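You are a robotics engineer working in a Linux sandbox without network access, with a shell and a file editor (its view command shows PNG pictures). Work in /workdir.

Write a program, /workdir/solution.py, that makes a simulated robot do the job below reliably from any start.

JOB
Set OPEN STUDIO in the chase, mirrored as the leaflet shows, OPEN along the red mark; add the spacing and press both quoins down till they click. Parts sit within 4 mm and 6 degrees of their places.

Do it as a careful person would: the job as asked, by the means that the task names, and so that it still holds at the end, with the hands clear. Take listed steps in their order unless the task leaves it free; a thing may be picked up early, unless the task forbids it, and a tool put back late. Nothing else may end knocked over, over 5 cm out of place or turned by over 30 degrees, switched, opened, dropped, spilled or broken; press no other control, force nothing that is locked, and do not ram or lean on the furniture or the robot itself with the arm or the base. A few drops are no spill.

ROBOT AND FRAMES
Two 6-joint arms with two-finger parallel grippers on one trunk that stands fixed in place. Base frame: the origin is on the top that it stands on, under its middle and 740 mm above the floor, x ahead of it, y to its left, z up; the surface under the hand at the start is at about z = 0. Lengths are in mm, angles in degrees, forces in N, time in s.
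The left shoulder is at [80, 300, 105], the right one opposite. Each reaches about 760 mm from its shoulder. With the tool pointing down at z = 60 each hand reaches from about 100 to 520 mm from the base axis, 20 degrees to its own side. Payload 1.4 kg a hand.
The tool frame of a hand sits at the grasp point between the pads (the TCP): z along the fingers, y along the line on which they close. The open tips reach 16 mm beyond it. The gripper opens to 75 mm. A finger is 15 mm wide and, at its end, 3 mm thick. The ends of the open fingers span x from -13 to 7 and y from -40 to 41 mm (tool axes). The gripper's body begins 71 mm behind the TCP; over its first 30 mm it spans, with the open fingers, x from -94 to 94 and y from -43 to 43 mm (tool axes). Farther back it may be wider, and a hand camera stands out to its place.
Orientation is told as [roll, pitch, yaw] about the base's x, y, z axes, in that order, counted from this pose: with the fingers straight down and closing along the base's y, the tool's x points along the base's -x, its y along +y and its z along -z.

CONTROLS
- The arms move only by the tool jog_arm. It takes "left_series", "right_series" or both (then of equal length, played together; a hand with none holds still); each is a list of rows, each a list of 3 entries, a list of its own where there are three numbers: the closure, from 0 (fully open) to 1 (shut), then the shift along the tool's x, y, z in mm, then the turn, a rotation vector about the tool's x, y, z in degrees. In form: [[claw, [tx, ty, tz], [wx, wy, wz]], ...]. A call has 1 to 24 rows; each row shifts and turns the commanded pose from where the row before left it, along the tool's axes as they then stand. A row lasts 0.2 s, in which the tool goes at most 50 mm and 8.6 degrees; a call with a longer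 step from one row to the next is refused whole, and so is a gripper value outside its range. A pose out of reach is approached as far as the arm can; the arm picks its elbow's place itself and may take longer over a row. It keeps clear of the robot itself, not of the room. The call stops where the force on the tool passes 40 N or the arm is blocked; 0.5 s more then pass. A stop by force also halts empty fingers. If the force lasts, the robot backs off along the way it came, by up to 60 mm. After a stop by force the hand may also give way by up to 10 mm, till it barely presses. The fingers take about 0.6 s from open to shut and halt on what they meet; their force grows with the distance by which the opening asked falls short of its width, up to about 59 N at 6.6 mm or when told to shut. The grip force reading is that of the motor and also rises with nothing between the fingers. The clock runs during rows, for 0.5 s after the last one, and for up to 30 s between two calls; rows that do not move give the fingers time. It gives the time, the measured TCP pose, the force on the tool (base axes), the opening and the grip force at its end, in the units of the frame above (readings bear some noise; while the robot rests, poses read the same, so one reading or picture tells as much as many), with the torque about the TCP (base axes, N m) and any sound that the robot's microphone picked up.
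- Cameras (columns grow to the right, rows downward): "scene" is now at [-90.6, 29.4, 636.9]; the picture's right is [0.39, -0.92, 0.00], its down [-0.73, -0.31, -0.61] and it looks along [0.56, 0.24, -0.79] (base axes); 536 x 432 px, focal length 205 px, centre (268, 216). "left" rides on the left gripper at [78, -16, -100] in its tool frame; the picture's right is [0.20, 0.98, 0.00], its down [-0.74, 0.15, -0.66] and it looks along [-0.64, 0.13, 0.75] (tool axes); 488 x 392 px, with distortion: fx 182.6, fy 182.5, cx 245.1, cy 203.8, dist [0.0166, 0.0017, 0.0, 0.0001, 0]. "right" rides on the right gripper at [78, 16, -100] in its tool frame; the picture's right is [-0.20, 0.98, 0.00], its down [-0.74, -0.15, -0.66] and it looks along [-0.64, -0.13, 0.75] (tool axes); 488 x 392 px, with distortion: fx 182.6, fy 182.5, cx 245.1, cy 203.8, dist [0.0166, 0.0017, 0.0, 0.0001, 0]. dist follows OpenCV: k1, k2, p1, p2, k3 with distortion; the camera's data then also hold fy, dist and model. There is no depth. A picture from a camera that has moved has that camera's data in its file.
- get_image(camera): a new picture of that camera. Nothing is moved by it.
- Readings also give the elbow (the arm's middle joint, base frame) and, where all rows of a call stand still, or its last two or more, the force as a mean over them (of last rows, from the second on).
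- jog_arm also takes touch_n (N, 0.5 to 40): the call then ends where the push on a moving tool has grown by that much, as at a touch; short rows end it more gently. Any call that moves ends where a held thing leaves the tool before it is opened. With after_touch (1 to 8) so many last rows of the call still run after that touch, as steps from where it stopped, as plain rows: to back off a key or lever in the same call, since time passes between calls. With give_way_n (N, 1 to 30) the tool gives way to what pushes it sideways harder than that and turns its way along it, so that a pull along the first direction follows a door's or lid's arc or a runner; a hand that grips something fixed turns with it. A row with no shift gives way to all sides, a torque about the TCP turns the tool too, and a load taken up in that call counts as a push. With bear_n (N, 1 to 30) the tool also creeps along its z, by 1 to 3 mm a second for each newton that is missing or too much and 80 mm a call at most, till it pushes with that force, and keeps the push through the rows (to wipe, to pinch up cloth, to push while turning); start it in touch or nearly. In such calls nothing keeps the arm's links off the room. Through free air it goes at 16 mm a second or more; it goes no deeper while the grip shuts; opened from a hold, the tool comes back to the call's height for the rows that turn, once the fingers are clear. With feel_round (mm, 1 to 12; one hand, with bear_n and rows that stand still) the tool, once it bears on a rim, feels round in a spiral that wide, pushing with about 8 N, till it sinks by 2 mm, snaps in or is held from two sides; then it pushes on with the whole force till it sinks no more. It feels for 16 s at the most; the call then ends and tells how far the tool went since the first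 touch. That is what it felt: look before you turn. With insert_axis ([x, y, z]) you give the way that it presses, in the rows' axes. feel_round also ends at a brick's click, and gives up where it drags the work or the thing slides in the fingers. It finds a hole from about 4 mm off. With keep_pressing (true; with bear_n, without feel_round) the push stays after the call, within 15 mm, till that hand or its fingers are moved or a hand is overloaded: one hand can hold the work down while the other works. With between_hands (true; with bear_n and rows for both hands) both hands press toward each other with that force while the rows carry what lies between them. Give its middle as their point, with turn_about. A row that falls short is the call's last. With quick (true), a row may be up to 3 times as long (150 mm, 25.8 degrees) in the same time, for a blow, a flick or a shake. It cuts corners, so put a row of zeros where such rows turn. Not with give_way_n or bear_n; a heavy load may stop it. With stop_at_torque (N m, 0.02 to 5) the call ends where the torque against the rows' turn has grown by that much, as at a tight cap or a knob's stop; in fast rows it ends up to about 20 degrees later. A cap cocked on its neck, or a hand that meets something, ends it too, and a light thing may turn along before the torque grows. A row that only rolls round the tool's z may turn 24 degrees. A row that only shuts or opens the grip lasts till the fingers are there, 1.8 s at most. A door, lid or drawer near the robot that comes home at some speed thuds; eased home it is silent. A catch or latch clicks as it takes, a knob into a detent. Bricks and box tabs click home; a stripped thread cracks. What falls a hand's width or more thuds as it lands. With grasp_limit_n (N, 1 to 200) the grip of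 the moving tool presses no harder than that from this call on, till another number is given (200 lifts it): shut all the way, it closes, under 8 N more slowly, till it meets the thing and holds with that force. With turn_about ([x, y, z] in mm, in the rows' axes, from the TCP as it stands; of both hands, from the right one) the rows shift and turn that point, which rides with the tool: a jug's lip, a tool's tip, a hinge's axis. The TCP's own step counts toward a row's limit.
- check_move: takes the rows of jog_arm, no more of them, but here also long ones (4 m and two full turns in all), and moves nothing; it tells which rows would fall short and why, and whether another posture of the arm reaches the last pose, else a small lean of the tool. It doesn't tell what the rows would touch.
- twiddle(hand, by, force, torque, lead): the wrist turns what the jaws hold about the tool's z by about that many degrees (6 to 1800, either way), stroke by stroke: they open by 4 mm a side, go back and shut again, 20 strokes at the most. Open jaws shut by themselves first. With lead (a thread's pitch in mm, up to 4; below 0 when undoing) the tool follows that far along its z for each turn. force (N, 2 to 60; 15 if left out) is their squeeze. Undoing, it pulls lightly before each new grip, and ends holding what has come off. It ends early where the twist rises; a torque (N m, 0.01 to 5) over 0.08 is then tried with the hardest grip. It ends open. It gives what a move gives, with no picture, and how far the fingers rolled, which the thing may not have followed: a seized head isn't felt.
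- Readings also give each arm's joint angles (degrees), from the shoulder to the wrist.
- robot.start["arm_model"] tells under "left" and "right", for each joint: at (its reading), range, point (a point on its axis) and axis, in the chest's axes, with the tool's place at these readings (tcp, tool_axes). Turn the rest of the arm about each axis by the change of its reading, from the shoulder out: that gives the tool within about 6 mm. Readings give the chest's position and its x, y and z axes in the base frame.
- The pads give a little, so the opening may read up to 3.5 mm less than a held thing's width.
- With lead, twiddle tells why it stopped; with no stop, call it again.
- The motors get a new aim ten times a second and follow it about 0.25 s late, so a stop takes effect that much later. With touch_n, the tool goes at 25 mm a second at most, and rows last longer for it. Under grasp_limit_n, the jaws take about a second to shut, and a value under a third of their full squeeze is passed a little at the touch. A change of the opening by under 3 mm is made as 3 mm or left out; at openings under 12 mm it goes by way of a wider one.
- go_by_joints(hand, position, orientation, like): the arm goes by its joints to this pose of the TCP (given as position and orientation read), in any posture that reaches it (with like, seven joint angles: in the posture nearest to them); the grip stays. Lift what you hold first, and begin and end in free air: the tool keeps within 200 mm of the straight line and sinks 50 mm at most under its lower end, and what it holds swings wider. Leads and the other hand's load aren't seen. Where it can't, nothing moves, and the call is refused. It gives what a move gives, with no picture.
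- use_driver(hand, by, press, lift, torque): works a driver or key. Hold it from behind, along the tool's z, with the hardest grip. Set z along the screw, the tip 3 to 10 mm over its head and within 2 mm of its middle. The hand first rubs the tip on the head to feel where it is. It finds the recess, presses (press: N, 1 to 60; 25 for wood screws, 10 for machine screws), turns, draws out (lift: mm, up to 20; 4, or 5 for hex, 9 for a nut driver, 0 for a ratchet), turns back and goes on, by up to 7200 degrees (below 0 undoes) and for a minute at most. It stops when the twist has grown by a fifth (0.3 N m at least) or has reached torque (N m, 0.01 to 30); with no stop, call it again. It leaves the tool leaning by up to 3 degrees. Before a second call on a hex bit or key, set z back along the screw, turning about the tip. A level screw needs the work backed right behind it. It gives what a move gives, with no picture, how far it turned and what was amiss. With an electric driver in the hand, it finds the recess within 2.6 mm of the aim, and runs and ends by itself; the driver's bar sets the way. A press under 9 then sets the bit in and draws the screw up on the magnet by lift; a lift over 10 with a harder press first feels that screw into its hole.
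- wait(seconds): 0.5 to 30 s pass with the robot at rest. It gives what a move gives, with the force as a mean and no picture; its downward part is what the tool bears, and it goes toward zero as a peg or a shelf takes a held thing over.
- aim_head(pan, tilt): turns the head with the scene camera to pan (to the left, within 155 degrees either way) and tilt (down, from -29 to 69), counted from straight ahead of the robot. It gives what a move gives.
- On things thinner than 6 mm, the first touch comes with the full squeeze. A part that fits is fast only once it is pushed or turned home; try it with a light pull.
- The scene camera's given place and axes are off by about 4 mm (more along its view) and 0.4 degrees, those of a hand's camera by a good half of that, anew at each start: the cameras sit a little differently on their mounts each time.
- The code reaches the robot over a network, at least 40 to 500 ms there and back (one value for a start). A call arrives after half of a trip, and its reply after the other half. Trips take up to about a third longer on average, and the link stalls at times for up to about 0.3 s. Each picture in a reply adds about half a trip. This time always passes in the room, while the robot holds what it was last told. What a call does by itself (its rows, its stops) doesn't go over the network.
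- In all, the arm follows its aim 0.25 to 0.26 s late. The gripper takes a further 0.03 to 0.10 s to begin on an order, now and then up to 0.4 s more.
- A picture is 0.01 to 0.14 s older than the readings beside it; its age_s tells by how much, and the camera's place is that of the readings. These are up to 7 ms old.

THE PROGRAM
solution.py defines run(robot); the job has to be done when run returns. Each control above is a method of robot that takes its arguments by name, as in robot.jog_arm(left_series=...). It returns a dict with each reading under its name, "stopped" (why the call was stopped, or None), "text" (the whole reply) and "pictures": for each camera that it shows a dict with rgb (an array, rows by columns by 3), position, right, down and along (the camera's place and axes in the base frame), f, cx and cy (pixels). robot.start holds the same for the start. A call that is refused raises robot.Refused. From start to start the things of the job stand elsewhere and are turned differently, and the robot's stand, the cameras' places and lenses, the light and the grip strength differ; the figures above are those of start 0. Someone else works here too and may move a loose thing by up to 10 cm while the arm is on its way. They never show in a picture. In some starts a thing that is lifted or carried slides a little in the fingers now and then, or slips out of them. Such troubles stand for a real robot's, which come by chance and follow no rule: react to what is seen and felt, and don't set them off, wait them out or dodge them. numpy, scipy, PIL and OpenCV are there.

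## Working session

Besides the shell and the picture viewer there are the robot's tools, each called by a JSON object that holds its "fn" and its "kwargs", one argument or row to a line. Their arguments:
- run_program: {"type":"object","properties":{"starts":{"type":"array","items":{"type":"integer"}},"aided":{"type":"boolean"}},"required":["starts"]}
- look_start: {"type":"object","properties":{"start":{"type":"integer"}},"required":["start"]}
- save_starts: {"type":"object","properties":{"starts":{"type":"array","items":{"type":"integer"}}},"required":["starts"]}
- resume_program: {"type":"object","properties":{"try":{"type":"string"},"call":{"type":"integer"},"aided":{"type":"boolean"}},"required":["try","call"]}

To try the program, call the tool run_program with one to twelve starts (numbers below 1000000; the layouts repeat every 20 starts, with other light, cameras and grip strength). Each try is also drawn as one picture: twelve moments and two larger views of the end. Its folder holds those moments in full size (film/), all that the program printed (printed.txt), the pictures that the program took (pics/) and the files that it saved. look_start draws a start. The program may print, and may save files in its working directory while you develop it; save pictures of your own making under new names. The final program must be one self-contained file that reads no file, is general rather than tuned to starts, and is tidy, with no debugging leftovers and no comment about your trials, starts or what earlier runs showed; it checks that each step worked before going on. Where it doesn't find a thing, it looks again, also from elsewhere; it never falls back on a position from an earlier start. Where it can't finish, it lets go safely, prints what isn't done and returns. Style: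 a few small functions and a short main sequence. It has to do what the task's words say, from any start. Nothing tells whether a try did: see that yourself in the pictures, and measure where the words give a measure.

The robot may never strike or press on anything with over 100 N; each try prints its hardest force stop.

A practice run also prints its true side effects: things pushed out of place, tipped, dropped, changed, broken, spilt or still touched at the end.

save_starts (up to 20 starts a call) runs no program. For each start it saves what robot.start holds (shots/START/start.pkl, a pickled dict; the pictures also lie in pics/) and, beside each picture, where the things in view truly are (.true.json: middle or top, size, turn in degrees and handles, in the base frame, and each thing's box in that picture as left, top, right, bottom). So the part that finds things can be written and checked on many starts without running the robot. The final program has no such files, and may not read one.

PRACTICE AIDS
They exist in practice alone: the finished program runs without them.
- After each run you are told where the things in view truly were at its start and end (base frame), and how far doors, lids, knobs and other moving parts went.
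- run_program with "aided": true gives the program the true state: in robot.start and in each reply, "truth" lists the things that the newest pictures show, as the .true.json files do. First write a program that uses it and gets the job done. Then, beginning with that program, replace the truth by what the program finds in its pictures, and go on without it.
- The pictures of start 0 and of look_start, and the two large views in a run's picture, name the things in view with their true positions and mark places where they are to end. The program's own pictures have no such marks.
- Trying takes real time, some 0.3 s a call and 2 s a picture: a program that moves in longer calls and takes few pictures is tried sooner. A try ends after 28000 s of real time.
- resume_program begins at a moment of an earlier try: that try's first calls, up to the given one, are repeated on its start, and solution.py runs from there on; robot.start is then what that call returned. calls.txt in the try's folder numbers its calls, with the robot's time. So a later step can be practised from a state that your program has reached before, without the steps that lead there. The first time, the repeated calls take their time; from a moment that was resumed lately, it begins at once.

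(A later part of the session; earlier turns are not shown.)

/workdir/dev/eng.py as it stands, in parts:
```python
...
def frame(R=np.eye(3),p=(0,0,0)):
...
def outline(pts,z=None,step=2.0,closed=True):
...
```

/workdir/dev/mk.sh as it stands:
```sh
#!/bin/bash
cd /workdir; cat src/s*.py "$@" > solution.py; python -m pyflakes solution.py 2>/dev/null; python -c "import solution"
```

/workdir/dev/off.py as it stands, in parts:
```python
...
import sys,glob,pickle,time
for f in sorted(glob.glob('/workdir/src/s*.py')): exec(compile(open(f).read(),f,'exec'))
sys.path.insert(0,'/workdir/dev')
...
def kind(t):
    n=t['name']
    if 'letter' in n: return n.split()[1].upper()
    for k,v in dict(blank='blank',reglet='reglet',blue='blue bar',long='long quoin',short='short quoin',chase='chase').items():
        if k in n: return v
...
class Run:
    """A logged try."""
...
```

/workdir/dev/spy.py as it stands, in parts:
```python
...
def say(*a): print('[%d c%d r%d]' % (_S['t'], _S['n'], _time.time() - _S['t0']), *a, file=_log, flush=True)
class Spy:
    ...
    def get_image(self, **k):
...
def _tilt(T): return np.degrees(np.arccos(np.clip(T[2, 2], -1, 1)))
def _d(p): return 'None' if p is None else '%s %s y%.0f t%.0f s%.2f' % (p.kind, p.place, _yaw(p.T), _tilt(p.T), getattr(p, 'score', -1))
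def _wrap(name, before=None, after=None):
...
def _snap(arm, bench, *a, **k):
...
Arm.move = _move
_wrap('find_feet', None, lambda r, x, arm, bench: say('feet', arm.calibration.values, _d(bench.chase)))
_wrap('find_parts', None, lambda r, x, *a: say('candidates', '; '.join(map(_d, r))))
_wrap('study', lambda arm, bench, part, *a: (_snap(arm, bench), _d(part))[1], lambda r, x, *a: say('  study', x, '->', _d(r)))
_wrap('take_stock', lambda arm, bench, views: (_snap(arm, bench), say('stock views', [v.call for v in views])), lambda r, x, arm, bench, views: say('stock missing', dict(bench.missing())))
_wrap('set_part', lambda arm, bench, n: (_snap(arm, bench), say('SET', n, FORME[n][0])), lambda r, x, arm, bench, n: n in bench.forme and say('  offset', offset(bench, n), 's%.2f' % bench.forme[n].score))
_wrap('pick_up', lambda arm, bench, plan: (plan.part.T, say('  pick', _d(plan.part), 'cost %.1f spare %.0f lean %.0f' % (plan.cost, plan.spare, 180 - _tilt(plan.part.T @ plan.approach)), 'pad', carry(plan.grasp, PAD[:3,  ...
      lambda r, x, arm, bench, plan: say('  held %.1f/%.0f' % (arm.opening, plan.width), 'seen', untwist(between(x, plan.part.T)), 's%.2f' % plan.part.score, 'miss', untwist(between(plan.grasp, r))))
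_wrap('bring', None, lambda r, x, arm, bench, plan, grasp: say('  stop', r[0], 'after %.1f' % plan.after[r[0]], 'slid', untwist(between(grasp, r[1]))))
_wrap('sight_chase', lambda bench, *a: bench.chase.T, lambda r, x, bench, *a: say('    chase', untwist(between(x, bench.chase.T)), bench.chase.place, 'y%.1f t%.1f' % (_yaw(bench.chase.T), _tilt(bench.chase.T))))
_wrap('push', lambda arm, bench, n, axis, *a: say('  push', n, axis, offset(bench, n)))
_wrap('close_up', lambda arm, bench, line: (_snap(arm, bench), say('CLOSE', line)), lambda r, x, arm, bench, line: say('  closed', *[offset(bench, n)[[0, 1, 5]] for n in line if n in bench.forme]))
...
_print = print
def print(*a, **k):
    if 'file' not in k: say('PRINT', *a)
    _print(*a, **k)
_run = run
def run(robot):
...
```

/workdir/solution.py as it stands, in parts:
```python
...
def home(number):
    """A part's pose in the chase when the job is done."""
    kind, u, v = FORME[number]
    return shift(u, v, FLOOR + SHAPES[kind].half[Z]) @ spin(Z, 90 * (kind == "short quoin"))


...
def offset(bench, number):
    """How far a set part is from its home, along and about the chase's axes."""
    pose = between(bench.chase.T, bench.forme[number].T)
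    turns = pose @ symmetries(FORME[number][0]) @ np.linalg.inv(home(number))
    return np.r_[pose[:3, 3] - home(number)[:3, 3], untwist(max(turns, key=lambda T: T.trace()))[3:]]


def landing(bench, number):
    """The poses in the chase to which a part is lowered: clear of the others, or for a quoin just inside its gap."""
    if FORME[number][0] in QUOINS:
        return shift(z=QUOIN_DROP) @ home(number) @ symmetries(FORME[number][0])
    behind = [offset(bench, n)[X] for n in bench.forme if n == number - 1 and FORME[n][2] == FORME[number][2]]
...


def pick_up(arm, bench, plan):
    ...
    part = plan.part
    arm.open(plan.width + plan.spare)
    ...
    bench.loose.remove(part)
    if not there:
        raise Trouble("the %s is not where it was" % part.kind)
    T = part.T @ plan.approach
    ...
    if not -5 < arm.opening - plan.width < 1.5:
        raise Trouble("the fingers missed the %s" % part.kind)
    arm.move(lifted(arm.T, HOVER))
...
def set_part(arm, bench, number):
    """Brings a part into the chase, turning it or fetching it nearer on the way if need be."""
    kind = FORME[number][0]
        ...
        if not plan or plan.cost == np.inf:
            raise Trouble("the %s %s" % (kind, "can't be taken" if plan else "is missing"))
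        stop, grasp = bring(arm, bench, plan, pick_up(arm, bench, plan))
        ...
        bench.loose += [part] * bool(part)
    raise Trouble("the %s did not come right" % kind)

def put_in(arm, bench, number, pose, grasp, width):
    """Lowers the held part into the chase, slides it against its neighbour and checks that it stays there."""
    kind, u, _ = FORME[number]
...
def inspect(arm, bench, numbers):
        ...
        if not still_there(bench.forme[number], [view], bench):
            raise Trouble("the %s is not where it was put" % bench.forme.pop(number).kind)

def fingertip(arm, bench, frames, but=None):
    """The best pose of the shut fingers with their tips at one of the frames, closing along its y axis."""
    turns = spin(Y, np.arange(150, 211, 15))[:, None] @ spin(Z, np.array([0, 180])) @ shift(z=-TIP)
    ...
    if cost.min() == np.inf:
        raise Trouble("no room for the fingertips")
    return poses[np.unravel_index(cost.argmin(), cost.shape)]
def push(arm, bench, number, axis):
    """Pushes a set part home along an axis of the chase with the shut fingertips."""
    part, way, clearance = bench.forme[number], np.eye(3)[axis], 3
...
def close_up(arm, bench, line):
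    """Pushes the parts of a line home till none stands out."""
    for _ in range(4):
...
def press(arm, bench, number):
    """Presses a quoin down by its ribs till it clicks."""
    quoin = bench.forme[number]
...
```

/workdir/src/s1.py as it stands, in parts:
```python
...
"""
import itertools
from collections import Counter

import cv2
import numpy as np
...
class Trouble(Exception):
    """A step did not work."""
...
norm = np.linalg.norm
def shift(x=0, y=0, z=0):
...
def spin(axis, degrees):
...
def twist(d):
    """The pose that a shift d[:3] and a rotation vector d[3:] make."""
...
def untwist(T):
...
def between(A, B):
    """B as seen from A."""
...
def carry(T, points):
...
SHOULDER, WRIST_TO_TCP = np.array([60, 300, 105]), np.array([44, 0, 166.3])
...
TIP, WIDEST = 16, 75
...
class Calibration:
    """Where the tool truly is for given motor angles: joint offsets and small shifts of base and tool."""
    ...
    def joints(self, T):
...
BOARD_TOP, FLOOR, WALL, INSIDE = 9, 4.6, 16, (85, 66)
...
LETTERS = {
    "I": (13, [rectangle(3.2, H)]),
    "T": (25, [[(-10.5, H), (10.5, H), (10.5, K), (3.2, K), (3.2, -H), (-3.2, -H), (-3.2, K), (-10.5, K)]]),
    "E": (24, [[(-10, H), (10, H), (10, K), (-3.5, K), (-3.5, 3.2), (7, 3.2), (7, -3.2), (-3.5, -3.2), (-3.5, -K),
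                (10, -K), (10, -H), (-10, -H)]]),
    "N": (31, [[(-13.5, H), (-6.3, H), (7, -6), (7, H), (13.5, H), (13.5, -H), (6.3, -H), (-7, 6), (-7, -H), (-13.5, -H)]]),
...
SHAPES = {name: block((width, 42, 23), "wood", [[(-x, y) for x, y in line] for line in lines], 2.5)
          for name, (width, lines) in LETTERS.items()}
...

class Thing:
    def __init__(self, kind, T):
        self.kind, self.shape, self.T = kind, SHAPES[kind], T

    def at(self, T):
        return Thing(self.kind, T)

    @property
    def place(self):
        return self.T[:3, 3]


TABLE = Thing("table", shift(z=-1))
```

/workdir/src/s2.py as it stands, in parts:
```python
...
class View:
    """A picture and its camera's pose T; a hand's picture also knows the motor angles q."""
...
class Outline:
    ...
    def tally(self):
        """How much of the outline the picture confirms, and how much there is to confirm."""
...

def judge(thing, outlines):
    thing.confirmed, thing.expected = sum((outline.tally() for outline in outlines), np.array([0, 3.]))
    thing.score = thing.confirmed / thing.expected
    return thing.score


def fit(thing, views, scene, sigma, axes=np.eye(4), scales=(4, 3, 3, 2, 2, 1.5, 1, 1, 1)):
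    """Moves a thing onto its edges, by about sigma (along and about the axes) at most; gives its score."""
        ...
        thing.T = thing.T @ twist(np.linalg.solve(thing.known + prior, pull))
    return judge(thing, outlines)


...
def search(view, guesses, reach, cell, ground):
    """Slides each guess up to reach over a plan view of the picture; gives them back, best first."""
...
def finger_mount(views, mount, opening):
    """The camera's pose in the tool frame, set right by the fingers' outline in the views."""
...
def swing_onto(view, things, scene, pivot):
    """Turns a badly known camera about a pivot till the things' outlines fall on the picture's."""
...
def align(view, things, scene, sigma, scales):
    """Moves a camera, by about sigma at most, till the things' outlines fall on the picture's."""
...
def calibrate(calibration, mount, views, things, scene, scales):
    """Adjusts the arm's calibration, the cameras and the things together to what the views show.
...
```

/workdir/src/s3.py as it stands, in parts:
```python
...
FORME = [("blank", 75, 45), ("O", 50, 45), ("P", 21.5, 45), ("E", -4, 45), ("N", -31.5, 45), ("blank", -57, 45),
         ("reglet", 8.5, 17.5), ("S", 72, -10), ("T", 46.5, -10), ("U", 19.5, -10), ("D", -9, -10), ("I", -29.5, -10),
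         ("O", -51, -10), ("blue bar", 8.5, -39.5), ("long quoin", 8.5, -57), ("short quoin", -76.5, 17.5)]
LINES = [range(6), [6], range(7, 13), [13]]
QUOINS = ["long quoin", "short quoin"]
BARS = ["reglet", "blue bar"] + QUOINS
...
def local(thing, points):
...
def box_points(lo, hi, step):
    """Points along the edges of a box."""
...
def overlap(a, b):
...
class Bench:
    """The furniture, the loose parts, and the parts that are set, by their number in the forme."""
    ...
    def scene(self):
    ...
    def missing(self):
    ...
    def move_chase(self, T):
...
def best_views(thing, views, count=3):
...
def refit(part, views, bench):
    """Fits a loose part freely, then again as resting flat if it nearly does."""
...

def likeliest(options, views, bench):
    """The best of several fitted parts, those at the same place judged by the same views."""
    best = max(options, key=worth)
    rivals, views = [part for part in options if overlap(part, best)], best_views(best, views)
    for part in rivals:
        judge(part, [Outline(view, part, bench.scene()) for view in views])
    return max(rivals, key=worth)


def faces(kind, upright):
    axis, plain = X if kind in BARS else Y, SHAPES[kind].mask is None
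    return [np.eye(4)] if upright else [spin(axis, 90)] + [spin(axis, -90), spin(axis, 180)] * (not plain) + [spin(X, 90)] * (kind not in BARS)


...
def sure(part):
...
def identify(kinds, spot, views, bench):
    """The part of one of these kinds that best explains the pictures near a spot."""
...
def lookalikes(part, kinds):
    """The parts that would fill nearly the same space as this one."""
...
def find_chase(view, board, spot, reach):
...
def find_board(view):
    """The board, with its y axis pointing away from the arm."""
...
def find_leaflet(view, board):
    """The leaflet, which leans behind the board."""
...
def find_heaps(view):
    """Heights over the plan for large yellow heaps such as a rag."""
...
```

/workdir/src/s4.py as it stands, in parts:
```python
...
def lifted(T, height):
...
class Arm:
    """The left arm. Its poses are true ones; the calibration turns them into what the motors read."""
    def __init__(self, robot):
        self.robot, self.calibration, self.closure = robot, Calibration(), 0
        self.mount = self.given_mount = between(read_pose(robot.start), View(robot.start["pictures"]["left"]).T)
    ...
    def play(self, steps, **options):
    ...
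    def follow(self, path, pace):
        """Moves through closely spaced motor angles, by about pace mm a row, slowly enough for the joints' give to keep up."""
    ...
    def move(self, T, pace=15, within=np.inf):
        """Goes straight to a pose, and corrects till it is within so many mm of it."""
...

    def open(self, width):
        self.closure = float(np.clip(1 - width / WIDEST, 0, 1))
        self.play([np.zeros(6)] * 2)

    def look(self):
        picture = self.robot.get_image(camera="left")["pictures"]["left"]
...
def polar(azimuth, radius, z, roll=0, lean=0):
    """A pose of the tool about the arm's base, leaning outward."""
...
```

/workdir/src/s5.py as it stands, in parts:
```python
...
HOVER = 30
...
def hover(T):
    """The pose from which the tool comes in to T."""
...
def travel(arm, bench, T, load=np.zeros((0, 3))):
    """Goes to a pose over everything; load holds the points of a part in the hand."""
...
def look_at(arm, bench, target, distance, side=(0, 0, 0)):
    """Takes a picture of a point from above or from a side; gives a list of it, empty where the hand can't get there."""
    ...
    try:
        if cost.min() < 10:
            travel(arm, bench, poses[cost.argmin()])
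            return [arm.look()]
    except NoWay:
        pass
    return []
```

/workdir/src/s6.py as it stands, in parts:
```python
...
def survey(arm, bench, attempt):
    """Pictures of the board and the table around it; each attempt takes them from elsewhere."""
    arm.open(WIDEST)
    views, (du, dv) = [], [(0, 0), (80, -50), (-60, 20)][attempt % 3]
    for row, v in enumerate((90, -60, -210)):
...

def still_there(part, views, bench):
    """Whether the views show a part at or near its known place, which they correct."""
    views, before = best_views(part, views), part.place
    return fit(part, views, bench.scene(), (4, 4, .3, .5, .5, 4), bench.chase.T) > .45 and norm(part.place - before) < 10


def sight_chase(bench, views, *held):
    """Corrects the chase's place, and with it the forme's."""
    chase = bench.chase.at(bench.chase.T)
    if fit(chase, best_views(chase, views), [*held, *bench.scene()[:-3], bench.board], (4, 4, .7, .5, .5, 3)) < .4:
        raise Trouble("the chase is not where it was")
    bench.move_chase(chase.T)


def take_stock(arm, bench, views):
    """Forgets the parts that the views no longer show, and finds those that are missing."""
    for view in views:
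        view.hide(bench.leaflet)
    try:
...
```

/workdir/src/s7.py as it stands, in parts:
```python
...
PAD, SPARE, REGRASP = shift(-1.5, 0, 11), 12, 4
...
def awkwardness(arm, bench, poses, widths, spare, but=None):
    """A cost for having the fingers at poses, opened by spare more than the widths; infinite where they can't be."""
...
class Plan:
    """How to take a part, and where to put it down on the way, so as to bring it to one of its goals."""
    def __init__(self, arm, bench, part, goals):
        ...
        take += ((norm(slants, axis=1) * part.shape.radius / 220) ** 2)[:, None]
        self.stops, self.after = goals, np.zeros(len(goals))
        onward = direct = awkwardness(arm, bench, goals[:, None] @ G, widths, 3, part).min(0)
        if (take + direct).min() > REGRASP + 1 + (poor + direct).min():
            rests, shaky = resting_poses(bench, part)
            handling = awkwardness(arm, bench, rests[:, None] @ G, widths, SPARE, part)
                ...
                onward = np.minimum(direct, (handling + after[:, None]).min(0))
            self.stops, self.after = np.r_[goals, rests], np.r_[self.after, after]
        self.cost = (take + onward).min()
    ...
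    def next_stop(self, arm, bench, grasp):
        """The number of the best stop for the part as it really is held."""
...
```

```bash
cd /workdir; cat > dev/ed.py <<'E'
def sub(f,a,b):
    f='/workdir/src/'+f+'.py' if '/' not in f else f
    s=open(f).read(); assert s.count(a)==1,(f,a,s.count(a)); open(f,'w').write(s.replace(a,b))
def redo(f,name,new):
    """Replaces a top-level def or class."""
    import re
    f='/workdir/src/'+f+'.py'; s=open(f).read()
    m=re.search(r'^(def|class) %s\b.*?(?=^\S|\Z)'%name,s,re.S|re.M); assert m,name
    tail=m.group(0)[len(m.group(0).rstrip('\n')):]
    open(f,'w').write(s[:m.start()]+(new.strip('\n')+tail if new else '')+s[m.end():])
E
python - <<'E'
exec(open('dev/ed.py').read())
sub('s1','import itertools\nfrom collections import Counter\n','import itertools\nfrom collections import Counter\nfrom contextlib import suppress\n')
redo('s1','Thing','''
class Thing:
    def __init__(self, kind, T, gauged=False):
        self.kind, self.shape, self.T, self.gauged = kind, SHAPES[kind], T, gauged

    def at(self, T):
        return Thing(self.kind, T, self.gauged)

    @property
    def place(self):
        return self.T[:3, 3]
''')
redo('s3','likeliest','''
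def likeliest(options, views, bench):
    """The best of several fitted parts; those at the same place are judged by the same views, each view by itself."""
    best = max(options, key=worth)
    rivals, views = [part for part in options if overlap(part, best) and part.score > best.score - .2], best_views(best, views)
    for part in rivals:
        copies = [part.at(part.T) for _ in views]
        for copy, view in zip(copies, views):
            fit(copy, [view], bench.scene(), (2, 2, .3, .3, .3, 1), scales=(2, 1.5, 1))
        part.confirmed, part.expected = np.sum([(copy.confirmed, copy.expected) for copy in copies], 0)
        part.score = part.confirmed / part.expected
    return max(rivals, key=worth)
''')
sub('s2','''def judge(thing, outlines):
    thing.confirmed, thing.expected = sum((outline.tally() for outline in outlines), np.array([0, 3.]))
    thing.score = thing.confirmed / thing.expected
    return thing.score


''','')
sub('s2','''    return judge(thing, outlines)
''','''    thing.confirmed, thing.expected = sum((outline.tally() for outline in outlines), np.array([0, 2.]))
    thing.score = thing.confirmed / thing.expected
    return thing.score
''')
sub('s4','self.robot, self.calibration, self.closure = robot, Calibration(), 0','self.robot, self.calibration, self.closure, self.pad_give = robot, Calibration(), 0, 1')
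sub('s4','''    def open(self, width):''','''    def stroke(self, *poses):
        """Goes through poses without correcting, so that it presses gently where they lie beyond what it meets."""
        for A, B in zip((self.T, *poses), poses):
            self.follow(self.calibration.joints(line(A, B)), 5)

    def open(self, width):''')
redo('s6','still_there','''
def still_there(part, views, bench):
    """Whether the views show a part at or near its known place, which they then correct."""
    before = part.T
    score = fit(part, best_views(part, views), bench.scene(), (4, 4, .2, .3, .3, 4), bench.chase.T)
    if score < .45 or part.expected < 30 or norm(part.place - before[:3, 3]) > 10:
        part.T = before
    return part.T is not before
''')
redo('s6','sight_chase','''
def sight_chase(bench, views, *held):
    """Corrects the chase's place, and with it the forme's; it is taken to have rocked only if that is plain."""
    for rock in (1, .03):
        chase = bench.chase.at(bench.chase.T)
        fit(chase, best_views(chase, views), [*held, *bench.scene()[:-3], bench.board], (4, 4, 2 * rock, rock, rock, 3))
        if norm(untwist(between(bench.chase.T, chase.T))[3:5]) > 2.5 and chase.score > .55:
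            break
    if chase.score < .4:
        raise Trouble("the chase is not where it was")
    bench.move_chase(chase.T)
''')
redo('s6','find_feet','''
def recalibrate(arm, bench, views):
    """Calibrates the arm on the board, the chase and the letters that stand flat; views[0] is the scene camera's."""
    letters = [part for part in bench.loose if sure(part) and part.flat]
    for thing, sigma in [(bench.board, (20, 20, .05, .02, .02, 3)), (bench.chase, (20, 20, 1.5, 2, 2, 5))] + [(part, (5, 5, .1, .2, .2, 3)) for part in letters]:
        thing.rest, thing.sigma = thing.T, sigma
    for scales in (3, 2, 2, 1.5, 1, 1), (1.5, 1, 1):
        arm.calibration = calibrate(arm.calibration, arm.mount, views, [bench.chase, bench.board, *letters], bench.scene(), scales)


def find_feet(arm, bench):
    """Finds the furniture, calibrates the arm on it and takes stock for the first time."""
    arm.follow(np.linspace(arm.q, arm.calibration.joints(polar(95, 260, 140)), 40), 40)
    overview = View(arm.robot.get_image(camera="scene")["pictures"]["scene"])
    overview.given = overview.T
    board = bench.board = find_board(overview)
    chase = bench.chase = find_chase(overview, board, board.place, 300)
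    bench.leaflet, bench.heap = find_leaflet(overview, board), find_heaps(overview)
    x, y, _ = chase.place - SHOULDER
    views = []
    for turn, out, z, roll in [(25, 0, 130, -70), (10, -40, 150, 0), (0, 40, 115, 0), (-10, -30, 125, 20), (-25, 0, 130, 70)]:
        travel(arm, bench, polar(np.degrees(np.arctan2(y, x)) + turn, np.clip(np.hypot(x, y), 250, 320) + out, z, roll))
        views.append(arm.look())
    arm.mount = finger_mount(views, arm.mount, arm.opening)
    for view in views:
        tool = arm.calibration.pose(view.q)
        view.T = tool @ arm.mount
        swing_onto(view, [chase, board], bench.scene(), tool)
        align(view, [chase, board], bench.scene(), (10, 10, 10, 3, 3, 3), (6, 5, 4, 4, 3, 3, 2, 2, 2))
    for more in (False, True):
        views += survey(arm, bench, 0) if more else []
        recalibrate(arm, bench, [overview] + views)
        bench.leaflet, bench.heap = find_leaflet(overview, board), find_heaps(overview)
    fit(bench.leaflet, [overview] + views, [board, TABLE], (20, 20, 3, 3, .1, 4), scales=(12, 12, 8, 8, 6, 4, 3, 2, 2))
    take_stock(arm, bench, views)
    recalibrate(arm, bench, [overview] + views)
''')
redo('s6','study','''
def study(arm, bench, part, views):
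    """Adds close views of a part from both sides, and decides anew what it is and how it rests."""
    arm.open(WIDEST)
    length = part.T[:3, X if part.kind in BARS else Y]
    side = .8 * (np.cross(length, (0, 0, 1)) if abs(length[Z]) < .7 else part.T[:3, Z])
    for sign in (1, -1):
        views += look_at(arm, bench, part.place, 130 + part.shape.radius, sign * side)
    kinds = [kind for kind in bench.missing() if (kind in BARS) == (part.kind in BARS)]
    if not views or not kinds:
        return None
    options = [identify(kinds, part.place, views, bench)]
    for model in part, options[0]:
        fresh = [option for option in lookalikes(model, kinds) if model is part or not overlap(model, part)]
        options += [refit(option, best_views(model, views), bench) for option in fresh]
    part = likeliest(options, views, bench)
    return part if part.score > .55 and not any(overlap(part, other) for other in bench.scene()[:-3]) else None
''')
sub('s7','''        self.stops, self.after = goals, np.zeros(len(goals))
        onward = direct = awkwardness(arm, bench, goals[:, None] @ G, widths, 3, part).min(0)
        if (take + direct).min() > REGRASP + 1 + (poor + direct).min():
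''','''        self.stops, self.after = np.r_[goals, [part.T]], np.r_[np.zeros(len(goals)), 50]
        onward = direct = awkwardness(arm, bench, goals[:, None] @ G, widths, 3, part).min(0)
        # Only the fingers tell for certain on which of its long faces a blank rests.
        self.gauging = part.kind == "blank" and not part.gauged and take[:, widths < 25].min() < 12
        if self.gauging:
            onward = np.where(widths < 25, 0, np.inf)
        elif (take + direct).min() > REGRASP + 1 + (poor + direct).min():
''')
sub('s7','self.stops, self.after = np.r_[goals, rests], np.r_[self.after, after]','self.stops, self.after = np.r_[self.stops, rests], np.r_[self.after, after]')
E
cat > src/s8.py <<'E'


# ---------------------------------------------------------------- handling parts

def grip(arm, bench, plan):
    """Shuts the fingers on a loose part as planned; gives the tool's pose in the part's frame."""
    part = plan.part
    arm.open(plan.width + plan.spare)
    travel(arm, bench, hover(part.T @ plan.approach))
    there = still_there(part, [arm.look()], bench)
    bench.loose.remove(part)
    if not there:
        raise Trouble("the %s is not where it was" % part.kind)
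    T = part.T @ plan.approach
    arm.move(T @ shift(z=-25), within=1.2)
    arm.move(T, 8, within=1.5)
    miss = untwist(between(T, arm.T))
    arm.open(0)
    return plan.grasp @ twist(miss * (1, 0, 1, 0, 1, 0))


def gauge(arm, plan):
    """The gripped part as its width shows it to rest: the same one, or one like it on another face."""
    part, width = plan.part, arm.opening + arm.pad_give
    excess = lambda p: width - 2 * np.abs((part.T @ plan.grasp)[:3, Y] @ p.T[:3, :3]) @ p.shape.half
    if part.kind not in LETTERS:
        part = min([part, *lookalikes(part, [part.kind])], key=lambda p: abs(excess(p)) + .1 * (p is not part) - .01 * p.T[Z, Z])
    if not -3 < excess(part) < 1.5:
        raise Trouble("the fingers missed the %s" % part.kind)
    if plan.width == 42:
        arm.pad_give = np.clip(arm.pad_give - excess(part) / 2, 0, 3)
    part.gauged |= plan.width < 25
    return part


def carry_over(arm, bench, part, T, grasp):
    travel(arm, bench, hover(T @ grasp), carry(np.linalg.inv(grasp), box_points(-part.shape.half, part.shape.half, 12)))


def sight_held(arm, bench, part, grasp, view):
    """The held part as a view shows it; it is taken to have slid along the fingers only if that is plain."""
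    for slide in (1, .1):
        held = part.at(arm.T @ np.linalg.inv(grasp))
        fit(held, [view], bench.scene(), (3, .3, 3 * slide, .4, 8 * slide, .4), arm.T)
        slid = untwist(between(grasp, between(held.T, arm.T)))
        if norm(slid[:3]) > 4 or abs(slid[4]) > 8:
            break
    return held


def bring(arm, bench, plan, grasp):
    """Lifts the gripped part and carries it over its next stop; gives the stop's number and the grasp as seen there."""
    stop = None
    arm.move(lifted(arm.T, HOVER))
    try:
        for _ in range(3):
            if stop == (stop := plan.next_stop(arm, bench, grasp)):
                return stop, grasp
            carry_over(arm, bench, plan.part, plan.stops[stop], grasp)
            view = arm.look()
            held = sight_held(arm, bench, plan.part, grasp, view)
            grasp = between(held.T, arm.T)
            if plan.after[stop] == 0:
                sight_chase(bench, [view], held)
        raise Trouble("the %s keeps sliding" % plan.part.kind)
    except Trouble:
        if arm.opening > plan.width - 5:
            carry_over(arm, bench, plan.part, plan.part.T, grasp)
            put_down(arm, plan.part.T @ grasp, plan.width)
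        raise


def put_down(arm, T, width, slide=None):
    """Lowers a held part till the tool is at T and lets go; it may first slide it sideways against something."""
    arm.move(lifted(T, 28), within=1.2)
    arm.move(lifted(T, 4), 10, within=1)
    if slide is None:
        arm.stroke(lifted(T, -1.5))
    else:
        T, way = shift(*slide) @ T, slide / norm(slide)
        arm.stroke(shift(*way * OVERSHOOT) @ lifted(T, 4), shift(*way) @ lifted(T, -1.5))
    let_go(arm, width)


def let_go(arm, width):
    arm.open(width + 4)
    T = arm.T
    arm.move(T @ shift(z=-25), 8)
    arm.move(hover(T))


def fingertip(arm, bench, frames):
    """The best pose of the shut fingers with their tips at one of the frames, closing along its y axis."""
    turns = spin(Y, np.arange(150, 211, 15))[:, None] @ spin(Z, np.array([0, 180])) @ shift(z=-TIP)
    poses = frames[:, None, None] @ turns
    cost = awkwardness(arm, bench, poses, 0, 0)
    if cost.min() == np.inf:
        raise Trouble("no room for the fingertips")
    return poses[np.unravel_index(cost.argmin(), cost.shape)]


def back_off(arm):
    """Lets go and draws the hand away from whatever it was at."""
    with suppress(Trouble):
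        arm.open(arm.opening + 8 * (arm.opening > 5))
    with suppress(Trouble):
        arm.move(arm.T @ shift(z=-25), 8)
    with suppress(Trouble):
        arm.follow(np.linspace(arm.q, arm.q - (0, 8, 0, 0, 0, 0)), 15)


# ---------------------------------------------------------------- setting the forme

SIDE_GAP, END_GAP, QUOIN_DROP, OVERSHOOT = 5, 8, 9.5, 5


def home(number):
    """A part's pose in the chase when the job is done."""
    kind, u, v = FORME[number]
    return shift(u, v, FLOOR + SHAPES[kind].half[Z]) @ spin(Z, 90 * (kind == "short quoin"))


def symmetries(kind):
    turns = [np.eye(4)] + [spin(Z, 180)] * (kind not in LETTERS or kind in "OINS")
    return np.array(turns + [turn @ spin(X, 180) for turn in turns if SHAPES[kind].mask is None])


def offset(bench, number):
    """How far a set part is from its home, along and about the chase's axes."""
    pose = between(bench.chase.T, bench.forme[number].T)
    turns = pose @ symmetries(FORME[number][0]) @ np.linalg.inv(home(number))
    return np.r_[pose[:3, 3] - home(number)[:3, 3], untwist(max(turns, key=lambda T: T.trace()))[3:]]


def landing(bench, number):
    """The poses in the chase to which a part is lowered: clear of the others, or for a quoin just inside its gap."""
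    if FORME[number][0] in QUOINS:
        return shift(z=QUOIN_DROP) @ home(number) @ symmetries(FORME[number][0])
    behind = [offset(bench, n)[X] for n in bench.forme if n == number - 1 and FORME[n][2] == FORME[number][2]]
    return shift(min([0] + behind) - SIDE_GAP, -END_GAP) @ home(number) @ symmetries(FORME[number][0])


def set_part(arm, bench, number):
    """Brings a part into the chase, turning it or fetching it nearer on the way if need be."""
    kind = FORME[number][0]
    for _ in range(10):
        plans = [Plan(arm, bench, part, bench.chase.T @ landing(bench, number)) for part in bench.loose if part.kind == kind]
        plan = min(plans, key=lambda plan: plan.cost, default=None)
        if not plan or plan.cost == np.inf:
            raise Trouble("the %s %s" % (kind, "can't be taken" if plan else "is missing"))
        grasp = grip(arm, bench, plan)
        part = gauge(arm, plan)
        if plan.gauging or part is not plan.part:
            let_go(arm, arm.opening + 4)
            bench.loose.append(part)
            continue
        stop, grasp = bring(arm, bench, plan, grasp)
        if plan.after[stop] == 0:
            return put_in(arm, bench, number, landing(bench, number)[stop], grasp, plan.width)
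        put_down(arm, plan.stops[stop] @ grasp, plan.width)
        moved = part.at(plan.stops[stop])
        if kind in LETTERS and part.T[Z, Z] < .7 < moved.T[Z, Z]:
            moved = study(arm, bench, moved, [])
        bench.loose += [moved] * bool(moved)
    raise Trouble("the %s did not come right" % kind)


def put_in(arm, bench, number, pose, grasp, width):
    """Lowers the held part into the chase, slides it against its neighbour and checks that it stays there."""
    kind, u, _ = FORME[number]
    rest = (0, 0, -QUOIN_DROP) if kind in QUOINS else (u - pose[X, 3], 0, 0)
    put_down(arm, bench.chase.T @ pose @ grasp, width, None if kind in QUOINS else bench.chase.T[:3, :3] @ rest)
    bench.forme[number] = Thing(kind, bench.chase.T @ shift(*rest) @ pose)
    inspect(arm, bench, [number], [arm.look()])


def inspect(arm, bench, numbers, views=()):
    """Measures set parts in the views, and in new ones where these don't show them all."""
    for side in (0, 0, 0), bench.chase.T[:3, X] * -.5, bench.chase.T[:3, Y] * -.5, None:
        if views:
            sight_chase(bench, views)
            numbers = [number for number in numbers if not still_there(bench.forme[number], views, bench)]
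        if not numbers:
            return
        if side is not None:
            views = look_at(arm, bench, np.mean([bench.forme[number].place for number in numbers], 0), 170, side)
    raise Trouble("the %s is not where it was put" % bench.forme.pop(numbers[0]).kind)


def push(arm, bench, number, axis, overshoot):
    """Pushes a set part home along an axis of the chase with the shut fingertips."""
    part, way, gap, clearance = bench.forme[number], bench.chase.T[:3, axis], -offset(bench, number)[axis], 3
    spot = local(bench.chase, part.place - way * (part.shape.half[axis] + 4 + clearance))
    T = fingertip(arm, bench, bench.chase.T @ shift(*spot[:2], FLOOR + np.array([8, 13.5])) @ spin(Z, 90 * (axis == X)))
    arm.open(0)
    travel(arm, bench, lifted(T, 25))
    arm.move(lifted(T, 18), within=1)
    arm.stroke(T, shift(*way * (clearance + gap + overshoot)) @ T, shift(*way * gap) @ T)
    arm.move(lifted(arm.T, 25))
    part.T = shift(*way * gap) @ part.T


def close_up(arm, bench, line):
    """Pushes the parts of a line home till none stands out."""
    for overshoot in OVERSHOOT * np.array([1, 1.5, 2]):
        pushes = [(number, Y) for number in line if offset(bench, number)[Y] < -.8]
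        pushes += [(line[-1], X)] * int(offset(bench, line[-1])[X] < -1.2)
        if not pushes:
            break
        for number, axis in pushes:
            push(arm, bench, number, axis, overshoot)
        inspect(arm, bench, line)


def press(arm, bench, number):
    """Presses a quoin down by its ribs till it clicks."""
    quoin = bench.forme[number]
    T = fingertip(arm, bench, quoin.T @ shift(z=np.array([quoin.shape.half[Z] + 10])) @ spin(Z, np.array([0, 90])))
    arm.open(0)
    travel(arm, bench, lifted(T, 20))
    arm.move(T, 8, within=1)
    arm.stroke(lifted(T, -8))
    print(arm.reply["text"], between(T, arm.T)[:3, 3])
    arm.play([np.zeros(6)] * 20, bear_n=30)
    print(arm.reply["text"], between(T, arm.T)[:3, 3])
    arm.move(lifted(T, 30))
    print(arm.reply["text"], between(T, arm.T)[:3, 3])
    bench.clicked.add(number)


def work(arm, bench):
    for number, (kind, _, _) in enumerate(FORME):
        if number not in bench.forme:
            set_part(arm, bench, number)
        for line in LINES:
            if number == line[-1]:
                close_up(arm, bench, line)
        if kind in QUOINS and number not in bench.clicked:
            press(arm, bench, number)


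def run(robot):
    arm, bench = Arm(robot), Bench(robot)
    find_feet(arm, bench)
    for attempt in range(4):
        try:
            if attempt:
                take_stock(arm, bench, survey(arm, bench, attempt))
            return work(arm, bench)
        except Trouble as trouble:
            print(trouble)
            back_off(arm)
E
python - <<'E'
exec(open('dev/ed.py').read())
sub('s5','''    try:
        if cost.min() < 10:
            travel(arm, bench, poses[cost.argmin()])
            return [arm.look()]
    except NoWay:
        pass
    return []''','''    with suppress(NoWay):
        if cost.min() < 10:
            travel(arm, bench, poses[cost.argmin()])
            arm.open(WIDEST)
            return [arm.look()]
    return []''')
sub('s6','''    arm.open(WIDEST)
    views, (du''','''    views, (du''')
sub('s6','''    arm.open(WIDEST)
    length''','''    length''')
sub('s4','''        self.closure = float(np.clip(1 - width / WIDEST, 0, 1))
        self.play([np.zeros(6)] * 2)''','''        closure = float(np.clip(1 - width / WIDEST, 0, 1))
        if closure != self.closure:
            self.closure = closure
            self.play([np.zeros(6)] * 2)''')
f='/workdir/dev/spy.py'
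s=open(f).read()
a=s.index("_wrap('pick_up'"); b=s.index("_wrap('bring'")
s=s[:a]+'''_wrap('grip', lambda arm, bench, plan: (_snap(arm, bench), plan.part.T, say('  pick', _d(plan.part), 'cost %.1f spare %.0f lean %.0f' % (plan.cost, plan.spare, 180 - _tilt(plan.part.T @ plan.approach)), 'pad', carry(plan.grasp, PAD[:3, 3])))[1],
      lambda r, x, arm, bench, plan: say('  held %.1f/%.0f' % (arm.opening, plan.width), 'seen', untwist(between(x, plan.part.T))[[0, 1, 2]], 's%.2f' % plan.part.score))
_wrap('still_there', None, lambda r, x, part, *a: r or say('    NOT THERE', _d(part), 'exp %.0f' % part.expected))
'''+s[b:]
s=s.replace("say('    chase', untwist(between(x, bench.chase.T)), bench.chase.place,","norm(untwist(between(x, bench.chase.T))) > 2 and say('    chase', untwist(between(x, bench.chase.T)), bench.chase.place,")
s=s.replace("'slid', untwist(between(grasp, r[1]))","'slid', untwist(between(grasp, r[1]))[::2]").replace("say('  offset', offset(bench, n),","say('  offset', offset(bench, n)[[0, 1, 5]],").replace("say('  push', n, axis, offset(bench, n))","say('  push', n, axis, offset(bench, n)[[0, 1, 5]])")
s=s.replace("say('candidates', '; '.join(map(_d, r)))","say('candidates', '; '.join('%s %.2f' % (p.kind, p.score) for p in r))")
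s=s.replace("    _print(*a, **k)\n","    if len(str(a)) < 200: _print(*a, **k)\n")
open(f,'w').write(s)
E
dev/mk.sh dev/spy.py
```

```text
(no output)
```

{"fn": "run_program", "kwargs": {
  "starts": [4,7],
  "aided": true
}}

```text
start 4: the program ran to its end; ended at 1773 s after 914 calls; force stops 0; side effects: none; picture: runs/015_start4/film.png
truly, at the start (base frame, mm): type chase middle [301.0, 210.0, 17.0], turned 149.0 degrees; blank spacing block middle [554.0, 433.0, 18.0], turned -56.0 degrees; letter o block middle [378.0, 5.0, 21.0], turned 130.0 degrees; letter p block middle [458.0, 285.0, 21.0], turned -115.0 degrees; letter e block middle [484.0, 357.0, 21.0], turned 49.0 degrees; letter n block middle [248.0, -99.0, 21.0], turned -173.0 degrees; blank spacing block middle [343.0, 457.0, 9.0], turned -174.0 degrees; letter s block middle [401.0, 354.0, 21.0], turned -179.0 degrees; letter t block middle [458.0, 96.0, 21.0], turned -16.0 degrees; letter u block middle [540.0, 302.0, 21.0], turned -135.0 degrees; letter d block middle [494.0, 483.0, 21.0], turned 79.0 degrees; letter i block middle [636.0, 316.0, 21.0], turned 3.0 degrees; letter o block middle [484.0, 578.0, 12.0], turned 47.0 degrees; pale wooden reglet middle [213.0, 13.0, 18.0], turned -135.0 degrees; blue furniture bar middle [183.0, 43.0, 18.0], turned -135.0 degrees; long quoin middle [152.0, 73.0, 20.0], turned -135.0 degrees
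truly, at the end (base frame, mm): type chase middle [301.0, 210.0, 17.0], turned 149.0 degrees; blank spacing block middle [328.0, 141.0, 22.0], turned 149.0 degrees; letter o block middle [235.0, 197.0, 25.0], turned 149.0 degrees; letter p block middle [259.0, 182.0, 25.0], turned 149.0 degrees; letter e block middle [282.0, 168.0, 25.0], turned 149.0 degrees; letter n block middle [306.0, 154.0, 25.0], turned 149.0 degrees; blank spacing block middle [214.0, 209.0, 22.0], turned 149.0 degrees; letter s block middle [244.0, 255.0, 25.0], turned 149.0 degrees; letter t block middle [266.0, 242.0, 25.0], turned 149.0 degrees; letter u block middle [289.0, 228.0, 25.0], turned 149.0 degrees; letter d block middle [314.0, 213.0, 25.0], turned 149.0 degrees; letter i block middle [332.0, 203.0, 25.0], turned -31.0 degrees; letter o block middle [350.0, 192.0, 25.0], turned -31.0 degrees; pale wooden reglet middle [285.0, 199.0, 22.0], turned -31.0 degrees; blue furniture bar middle [334.0, 238.0, 28.0], turned -31.0 degrees; long quoin middle [324.0, 263.0, 24.0], turned -31.0 degrees
the short quoin is not where it was
the short quoin can't be taken
no room for the fingertips
no room for the fingertips

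start 7: the program ran to its end; ended at 1305 s after 778 calls; force stops 0; side effects: none; picture: runs/015_start7/film.png
truly, at the start (base frame, mm): type chase middle [332.0, 205.0, 17.0], turned -135.0 degrees; blank spacing block middle [487.0, 354.0, 18.0], turned -135.0 degrees; letter o block middle [441.0, 99.0, 21.0], turned 89.0 degrees; letter p block middle [511.0, 303.0, 21.0], turned -36.0 degrees; letter e block middle [355.0, 451.0, 12.0], turned 49.0 degrees; letter n block middle [237.0, -59.0, 21.0], turned -70.0 degrees; blank spacing block middle [510.0, 550.0, 9.0], turned -143.0 degrees; letter s block middle [381.0, 347.0, 21.0], turned -125.0 degrees; letter t block middle [383.0, 39.0, 21.0], turned 165.0 degrees; letter u block middle [655.0, 318.0, 21.0], turned -74.0 degrees; letter d block middle [533.0, 400.0, 21.0], turned -135.0 degrees; letter i block middle [492.0, 257.0, 21.0], turned -135.0 degrees; letter o block middle [453.0, 402.0, 21.0], turned -33.0 degrees; pale wooden reglet middle [209.0, 17.0, 18.0], turned -135.0 degrees; blue furniture bar middle [180.0, 47.0, 18.0], turned -135.0 degrees; long quoin middle [149.0, 77.0, 20.0], turned -135.0 degrees
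truly, at the end (base frame, mm): type chase middle [334.0, 203.0, 17.0], turned -135.0 degrees; blank spacing block middle [313.0, 118.0, 22.0], turned -135.0 degrees; letter o block middle [364.0, 246.0, 25.0], turned -135.0 degrees; letter p block middle [351.0, 155.0, 25.0], turned -135.0 degrees; letter e block middle [369.0, 174.0, 25.0], turned -135.0 degrees; letter n block middle [388.0, 193.0, 25.0], turned 45.0 degrees; blank spacing block middle [407.0, 212.0, 22.0], turned -135.0 degrees; letter s block middle [276.0, 159.0, 25.0], turned 45.0 degrees; letter t block middle [295.0, 177.0, 25.0], turned -135.0 degrees; letter u block middle [314.0, 196.0, 25.0], turned -135.0 degrees; letter d block middle [334.0, 216.0, 25.0], turned -135.0 degrees; letter i block middle [348.0, 231.0, 25.0], turned -135.0 degrees; letter o block middle [330.0, 135.0, 25.0], turned 45.0 degrees; pale wooden reglet middle [341.0, 184.0, 22.0], turned 45.0 degrees; blue furniture bar middle [301.0, 225.0, 22.0], turned 45.0 degrees; long quoin middle [288.0, 238.0, 24.0], turned 45.0 degrees
the blank is not where it was
the blank is not where it was
the blank is not where it was
the short quoin is not where it was
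```

```bash
cd /workdir; sed -n '/^.*CLOSE range(0/,$p' runs/015_start4/log.txt | grep -v "stock views" | sed 's/ r[0-9]*\]/]/' | cut -c1-420 | grep -v "^\[[0-9 c]*\]   \(stop\|pick\|held\)" | head -90
```

```text
[558 c268] CLOSE range(0, 6)
[558 c268]   push 0 1 [ 0.5 -8.3 -0.1]
[572 c275]    move calls 5 [-0.4  0.2 -0.7 -0.  -0.1  0.3]
[580 c279]   push 1 1 [ 0.5 -8.9  1.1]
[592 c285]   push 2 1 [ 0.9 -7.5  0.1]
[603 c292]   push 3 1 [ 0.2 -7.6  0.3]
[615 c299]   push 4 1 [ 0.5 -8.1 -1.6]
[630 c308]   push 5 1 [ 1.6 -8.2  0.4]
[638 c314]    move calls 5 [-0.6  0.   0.5  0.  -0.2 -0.3]
[653 c321]   closed [ 0.6 -0.1  0.4] [0.5 0.2 0. ] [ 0.5 -0.   0.3] [-0.4  0.1  0.1] [-0.7 -0.2  0.5] [-0.4 -0.3  1.4]
[653 c321] SET 6 reglet
[670 c331]    move calls 5 [ 0.1 -0.6 -0.   0.2  0.1  0.1]
[693 c344]   offset [ 0.3 -9.1  0.5] s0.59
[693 c344] CLOSE [6]
[693 c344]   push 6 1 [ 0.3 -9.1  0.5]
[703 c351]    move calls 5 [ 0.2  0.3 -0.2  0.1  0.1 -0. ]
[718 c358]   push 6 1 [ 0.4 -1.   0.1]
[742 c369]   closed [ 0.4 -0.1 -0.1]
[742 c369] SET 7 S
[776 c388]   offset [ 0.3 -7.4 -0.6] s0.87
[776 c388] SET 8 T
[865 c438]   offset [ 0.5 -8.4  0.2] s0.87
[865 c438] SET 9 U
[910 c464]   offset [ 0.6 -7.4  0.5] s0.83
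[910 c464] SET 10 D
[952 c487]   offset [ -1.1 -10.2  -0.2] s0.78
[952 c487] SET 11 I
[1014 c518]     chase [-2.  -0.6  0.   0.   0.   0. ] [299.8 210.6   9.4] y149.0 t0.2
[1028 c527]   offset [ 0.3 -6.7 -0.5] s0.76
[1028 c527] SET 12 O
[1069 c551]   offset [ 0.4 -6.8  0.2] s0.80
[1069 c551] CLOSE range(7, 13)
[1069 c551]   push 7 1 [ 0.3 -7.4 -0.6]
[1083 c559]   push 8 1 [ 0.5 -8.4  0.2]
[1098 c568]   push 9 1 [ 0.6 -7.4  0.5]
[1108 c575]    move calls 6 [ 0.6 -0.4  0.3  0.1 -0.1  0.1]
[1115 c579]   push 10 1 [ -1.1 -10.2  -0.2]
[1130 c588]   push 11 1 [ 0.3 -6.7 -0.5]
[1138 c594]    move calls 5 [-0.3  0.2 -0.2 -0.1 -0.1  0.1]
[1145 c598]   push 12 1 [ 0.4 -6.8  0.2]
[1163 c608]   push 12 0 [-2.7  0.3  1.9]
[1190 c622]   push 8 1 [ 0.5 -0.9 -0.3]
[1209 c631]   push 11 1 [ 0.5 -0.8 -0.1]
[1222 c639]   push 12 1 [ 0.7 -1.4  0.2]
[1242 c651]   closed [ 0.2  0.6 -0.4] [-0.   0.7 -0.2] [ 0.   0.4 -0.5] [-0.2  0.9 -0.7] [ 0.3  1.  -0.3] [-0.5  1.   0.2]
[1242 c651] SET 13 blue bar
[1277 c671]    move calls 8 [-1.1  0.8 -0.6 -0.  -0.3  0.1]
[1286 c677]     NOT THERE blue bar [316.7 256.9  22.9] y149 t0 s0.40 exp 109
[1293 c680]   offset [ 0.1 -6.1 -0.2] s0.62
[1293 c680] CLOSE [13]
[1293 c680]   push 13 1 [ 0.1 -6.1 -0.2]
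[1311 c690]    move calls 8 [-0.5  0.1 -1.   0.1 -0.2  0.2]
[1322 c697]   closed [0.  0.2 0.1]
[1322 c697] SET 14 long quoin
[1363 c720]   offset [-0.6 -0.5  0.4] s0.65
[1363 c720] PRESS 14
[1376 c726]    ! None {'heard': 'snap'}
[1378 c727] SET 15 short quoin
[1415 c745]    move calls 5 [ 0.9 -0.2  0.3  0.1 -0.1 -0.1]
[1470 c772]     NOT THERE short quoin [368.  522.   42.5] y-120 t90 s0.32 exp 169
[1470 c772] PRINT the short quoin is not where it was
[1521 c798] candidates short quoin 0.62; short quoin 0.54; short quoin 0.51
[1521 c798]   study short quoin [ 439.3 -176.     8. ] y134 t90 s0.62 -> short quoin [ 439.1 -175.7    8. ] y134 t90 s0.62
[1521 c798] stock missing {}
[1521 c798] CLOSE range(0, 6)
[1521 c798]   closed [ 0.5  1.4 -0.3] [ 0.5  0.4 -0.3] [ 0.3  0.3 -0.1] [-0.6  0.3  0.1] [-1.1  1.7 -0.2] [-1.1  2.5 -0.4]
[1521 c798] CLOSE [6]
[1521 c798]   closed [ 0.2  0.6 -0.1]
[1521 c798] CLOSE range(7, 13)
[1521 c798]   push 12 0 [-1.2  1.7 -0.4]
[1562 c812]   closed [ 0.4  0.5 -0.6] [ 0.4  0.5 -0.5] [ 0.4  0.5 -0.2] [ 0.2  0.7 -0.4] [ 0.6  0.6 -0.2] [ 0.7  0.8 -0.2]
[1562 c812] CLOSE [13]
[1562 c812]   push 13 0 [-2.8  0.4 -1.5]
[1572 c819]    move calls 5 [-0.1  0.2  0.2 -0.2 -0.2 -0.1]
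[1584 c826]   push 13 0 [-5.9 -0.2 -1.3]
[1596 c834]    move calls 6 [-0.1  0.7 -0.7 -0.3  0.   0.2]
[1608 c841]   push 13 0 [-6.6 -0.4 -1.5]
[1627 c852]   closed [-3.9 -0.3 -1.3]
[1627 c852] SET 15 short quoin
[1627 c852] PRINT the short quoin can't be taken
[1689 c881] stock missing {}
[1689 c881] CLOSE range(0, 6)
[1689 c881]   closed [0.9 1.  0.2] [0.8 0.2 0.3] [ 0.8 -0.1 -0.3] [-0.1 -0.   0.5] [-0.5  0.7 -0.4] [-0.5  1.1 -0.1]
[1689 c881] CLOSE [6]
[1689 c881]   closed [ 0.5 -0.2  0.2]
[1689 c881] CLOSE range(7, 13)
[1689 c881]   closed [0.7 0.3 0.4] [0.7 0.3 0.2] [0.8 0.5 0.6] [0.4 0.4 0.3] [0.6 0.1 0. ] [0.8 0.1 0.2]
[1689 c881] CLOSE [13]
[1689 c881]   push 13 1 [-5.7 -1.   0.1]
[1689 c881] PRINT no room for the fingertips
```

```bash
cd /workdir; sed -n '/SET 15/,$p' runs/015_start4/log.txt | head -12 | cut -c1-250; echo; grep -n -B3 -A3 "PRINT\|NOT THERE" runs/015_start7/log.txt | grep -v "stock views" | sed 's/ r[0-9]*\]/]/' | cut -c1-250 | head -70; python - <<'E'
exec(open('/workdir/dev/off.py').read())
R=Run('015_start4')
for c,k,r in R.calls:
    if 724<=c<=727: print(c,r['left_position'],r['left_wrist_force'],r['stopped'], r['text'][:400] if c==726 else '')
E
```

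```text
[1378 c727 r1018] SET 15 short quoin
[1378 c727 r1021]   pick short quoin [102.1 148.5   8.1] y23 t90 s0.76 cost 22.5 spare 12 lean 10 pad [ 0. -4.  0.]
[1398 c735 r1035]   held 20.4/21 seen [ 0.9 -0.  -0.9] s0.77
[1405 c738 r1042]   stop 44 after 21.7 slid [ 0.3  0.1 -0.1]
[1415 c745 r1050]    move calls 5 [ 0.9 -0.2  0.3  0.1 -0.1 -0.1]
[1422 c749 r1058]   pick short quoin [296. 450.   8.] y100 t90 s-1.00 cost 17.4 spare 12 lean 30 pad [ 0. -4.  0.]
[1435 c755 r1065]   held 20.4/21 seen [-2.3 -0.  -1.5] s0.86
[1442 c758 r1073]   stop 159 after 13.6 slid [-1.3 -0.   0. ]
[1458 c768 r1087]   pick short quoin [368.  522.   42.5] y-120 t90 s-1.00 cost 7.9 spare 12 lean 60 pad [-15.    0.    6.1]
[1470 c772 r1094]     NOT THERE short quoin [368.  522.   42.5] y-120 t90 s0.32 exp 169
[1470 c772 r1094] PRINT the short quoin is not where it was
[1521 c798 r1125] stock views [778, 780, 782, 784, 786, 788, 790, 792, 794, 796, 798]

41-[381 c209]   offset [ 0.4 -7.9 -0.7] s0.81
42-[381 c209] SET 5 blank
43-[381 c209]   pick blank [515.2 556.7   9. ] y38 t0 s0.78 cost 2.4 spare 17 lean 14 pad [0. 0. 5.]
44:[387 c212]     NOT THERE blank [515.2 556.7   9. ] y38 t0 s0.76 exp 28
45:[387 c212] PRINT the blank is not where it was
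47-[428 c238] candidates blank 0.82
48-[441 c242]   study blank [513.8 556.4   9. ] y37 t0 s0.82 -> blank [514.2 556.7   9. ] y37 t0 s0.74
49-[441 c242] stock missing {}
50-[441 c242] SET 5 blank
51-[441 c242]   pick blank [514.2 556.7   9. ] y37 t0 s0.74 cost 2.4 spare 17 lean 14 pad [0. 0. 5.]
52:[447 c245]     NOT THERE blank [514.2 556.7   9. ] y37 t0 s0.77 exp 28
53:[447 c245] PRINT the blank is not where it was
55-[502 c278] candidates blank 0.77
56-[520 c283]   study blank [513.3 556.3   9. ] y37 t0 s0.77 -> blank [515.5 554.5   9. ] y37 t0 s0.70
57-[520 c283] stock missing {}
58-[520 c283] SET 5 blank
59-[520 c283]   pick blank [515.5 554.5   9. ] y37 t0 s0.70 cost 2.4 spare 17 lean 14 pad [0. 0. 5.]
60:[526 c286]     NOT THERE blank [515.5 554.5   9. ] y37 t0 s0.76 exp 28
61:[526 c286] PRINT the blank is not where it was
63-[569 c314] candidates blank 0.80
64-[582 c318]   study blank [514.  556.2   9. ] y37 t0 s0.80 -> blank [515.6 554.4   9. ] y37 t0 s0.74
--
161-[1269 c758]   held 20.4/21 seen [-2.1 -0.1 -3. ] s0.75
162-[1276 c762]   stop 79 after 16.3 slid [-0.6  0.  -0.1]
163-[1289 c772]   pick short quoin [296.  450.   42.5] y80 t90 s-1.00 cost 10.6 spare 12 lean 50 pad [-15.    0.    6.1]
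164:[1299 c775]     NOT THERE short quoin [296.  450.   42.5] y80 t90 s0.38 exp 167
165:[1299 c775] PRINT the short quoin is not where it was
166-[1304 c778] END
724 [320.6, 267.7, 57.4] [-0.1, -0.3, 0.1] None 
725 [321.6, 267.3, 49.8] [-0.2, -0.1, 3.7] None 
726 [321.6, 265.7, 45.5] [-5.5, 1.5, 31.3] None t: 1376.7
left_position: [321.6, 265.7, 45.5]
left_orientation: [-0.8, -11.3, -29.2]
left_wrist_force: [-5.5, 1.5, 31.3]
left_mean force: [-4.43, 1.44, 25.86]
left_moment: [0.02, 0.02, -0.04]
left_gripper_width: 0.0
left_grasp_force: 36.2
left_joint angles: [7.9, 0.4, 0.0, 121.7, 47.6, 85.2, -21.0]
left_elbow: [82.0, 297.0, 369.1]
right_position: [395.9, -296.7, 122.3]
right_orientation: [0.3, 2.4
727 [325.2, 266.3, 50.9] [-2.8, 0.4, 0.5] None 
```

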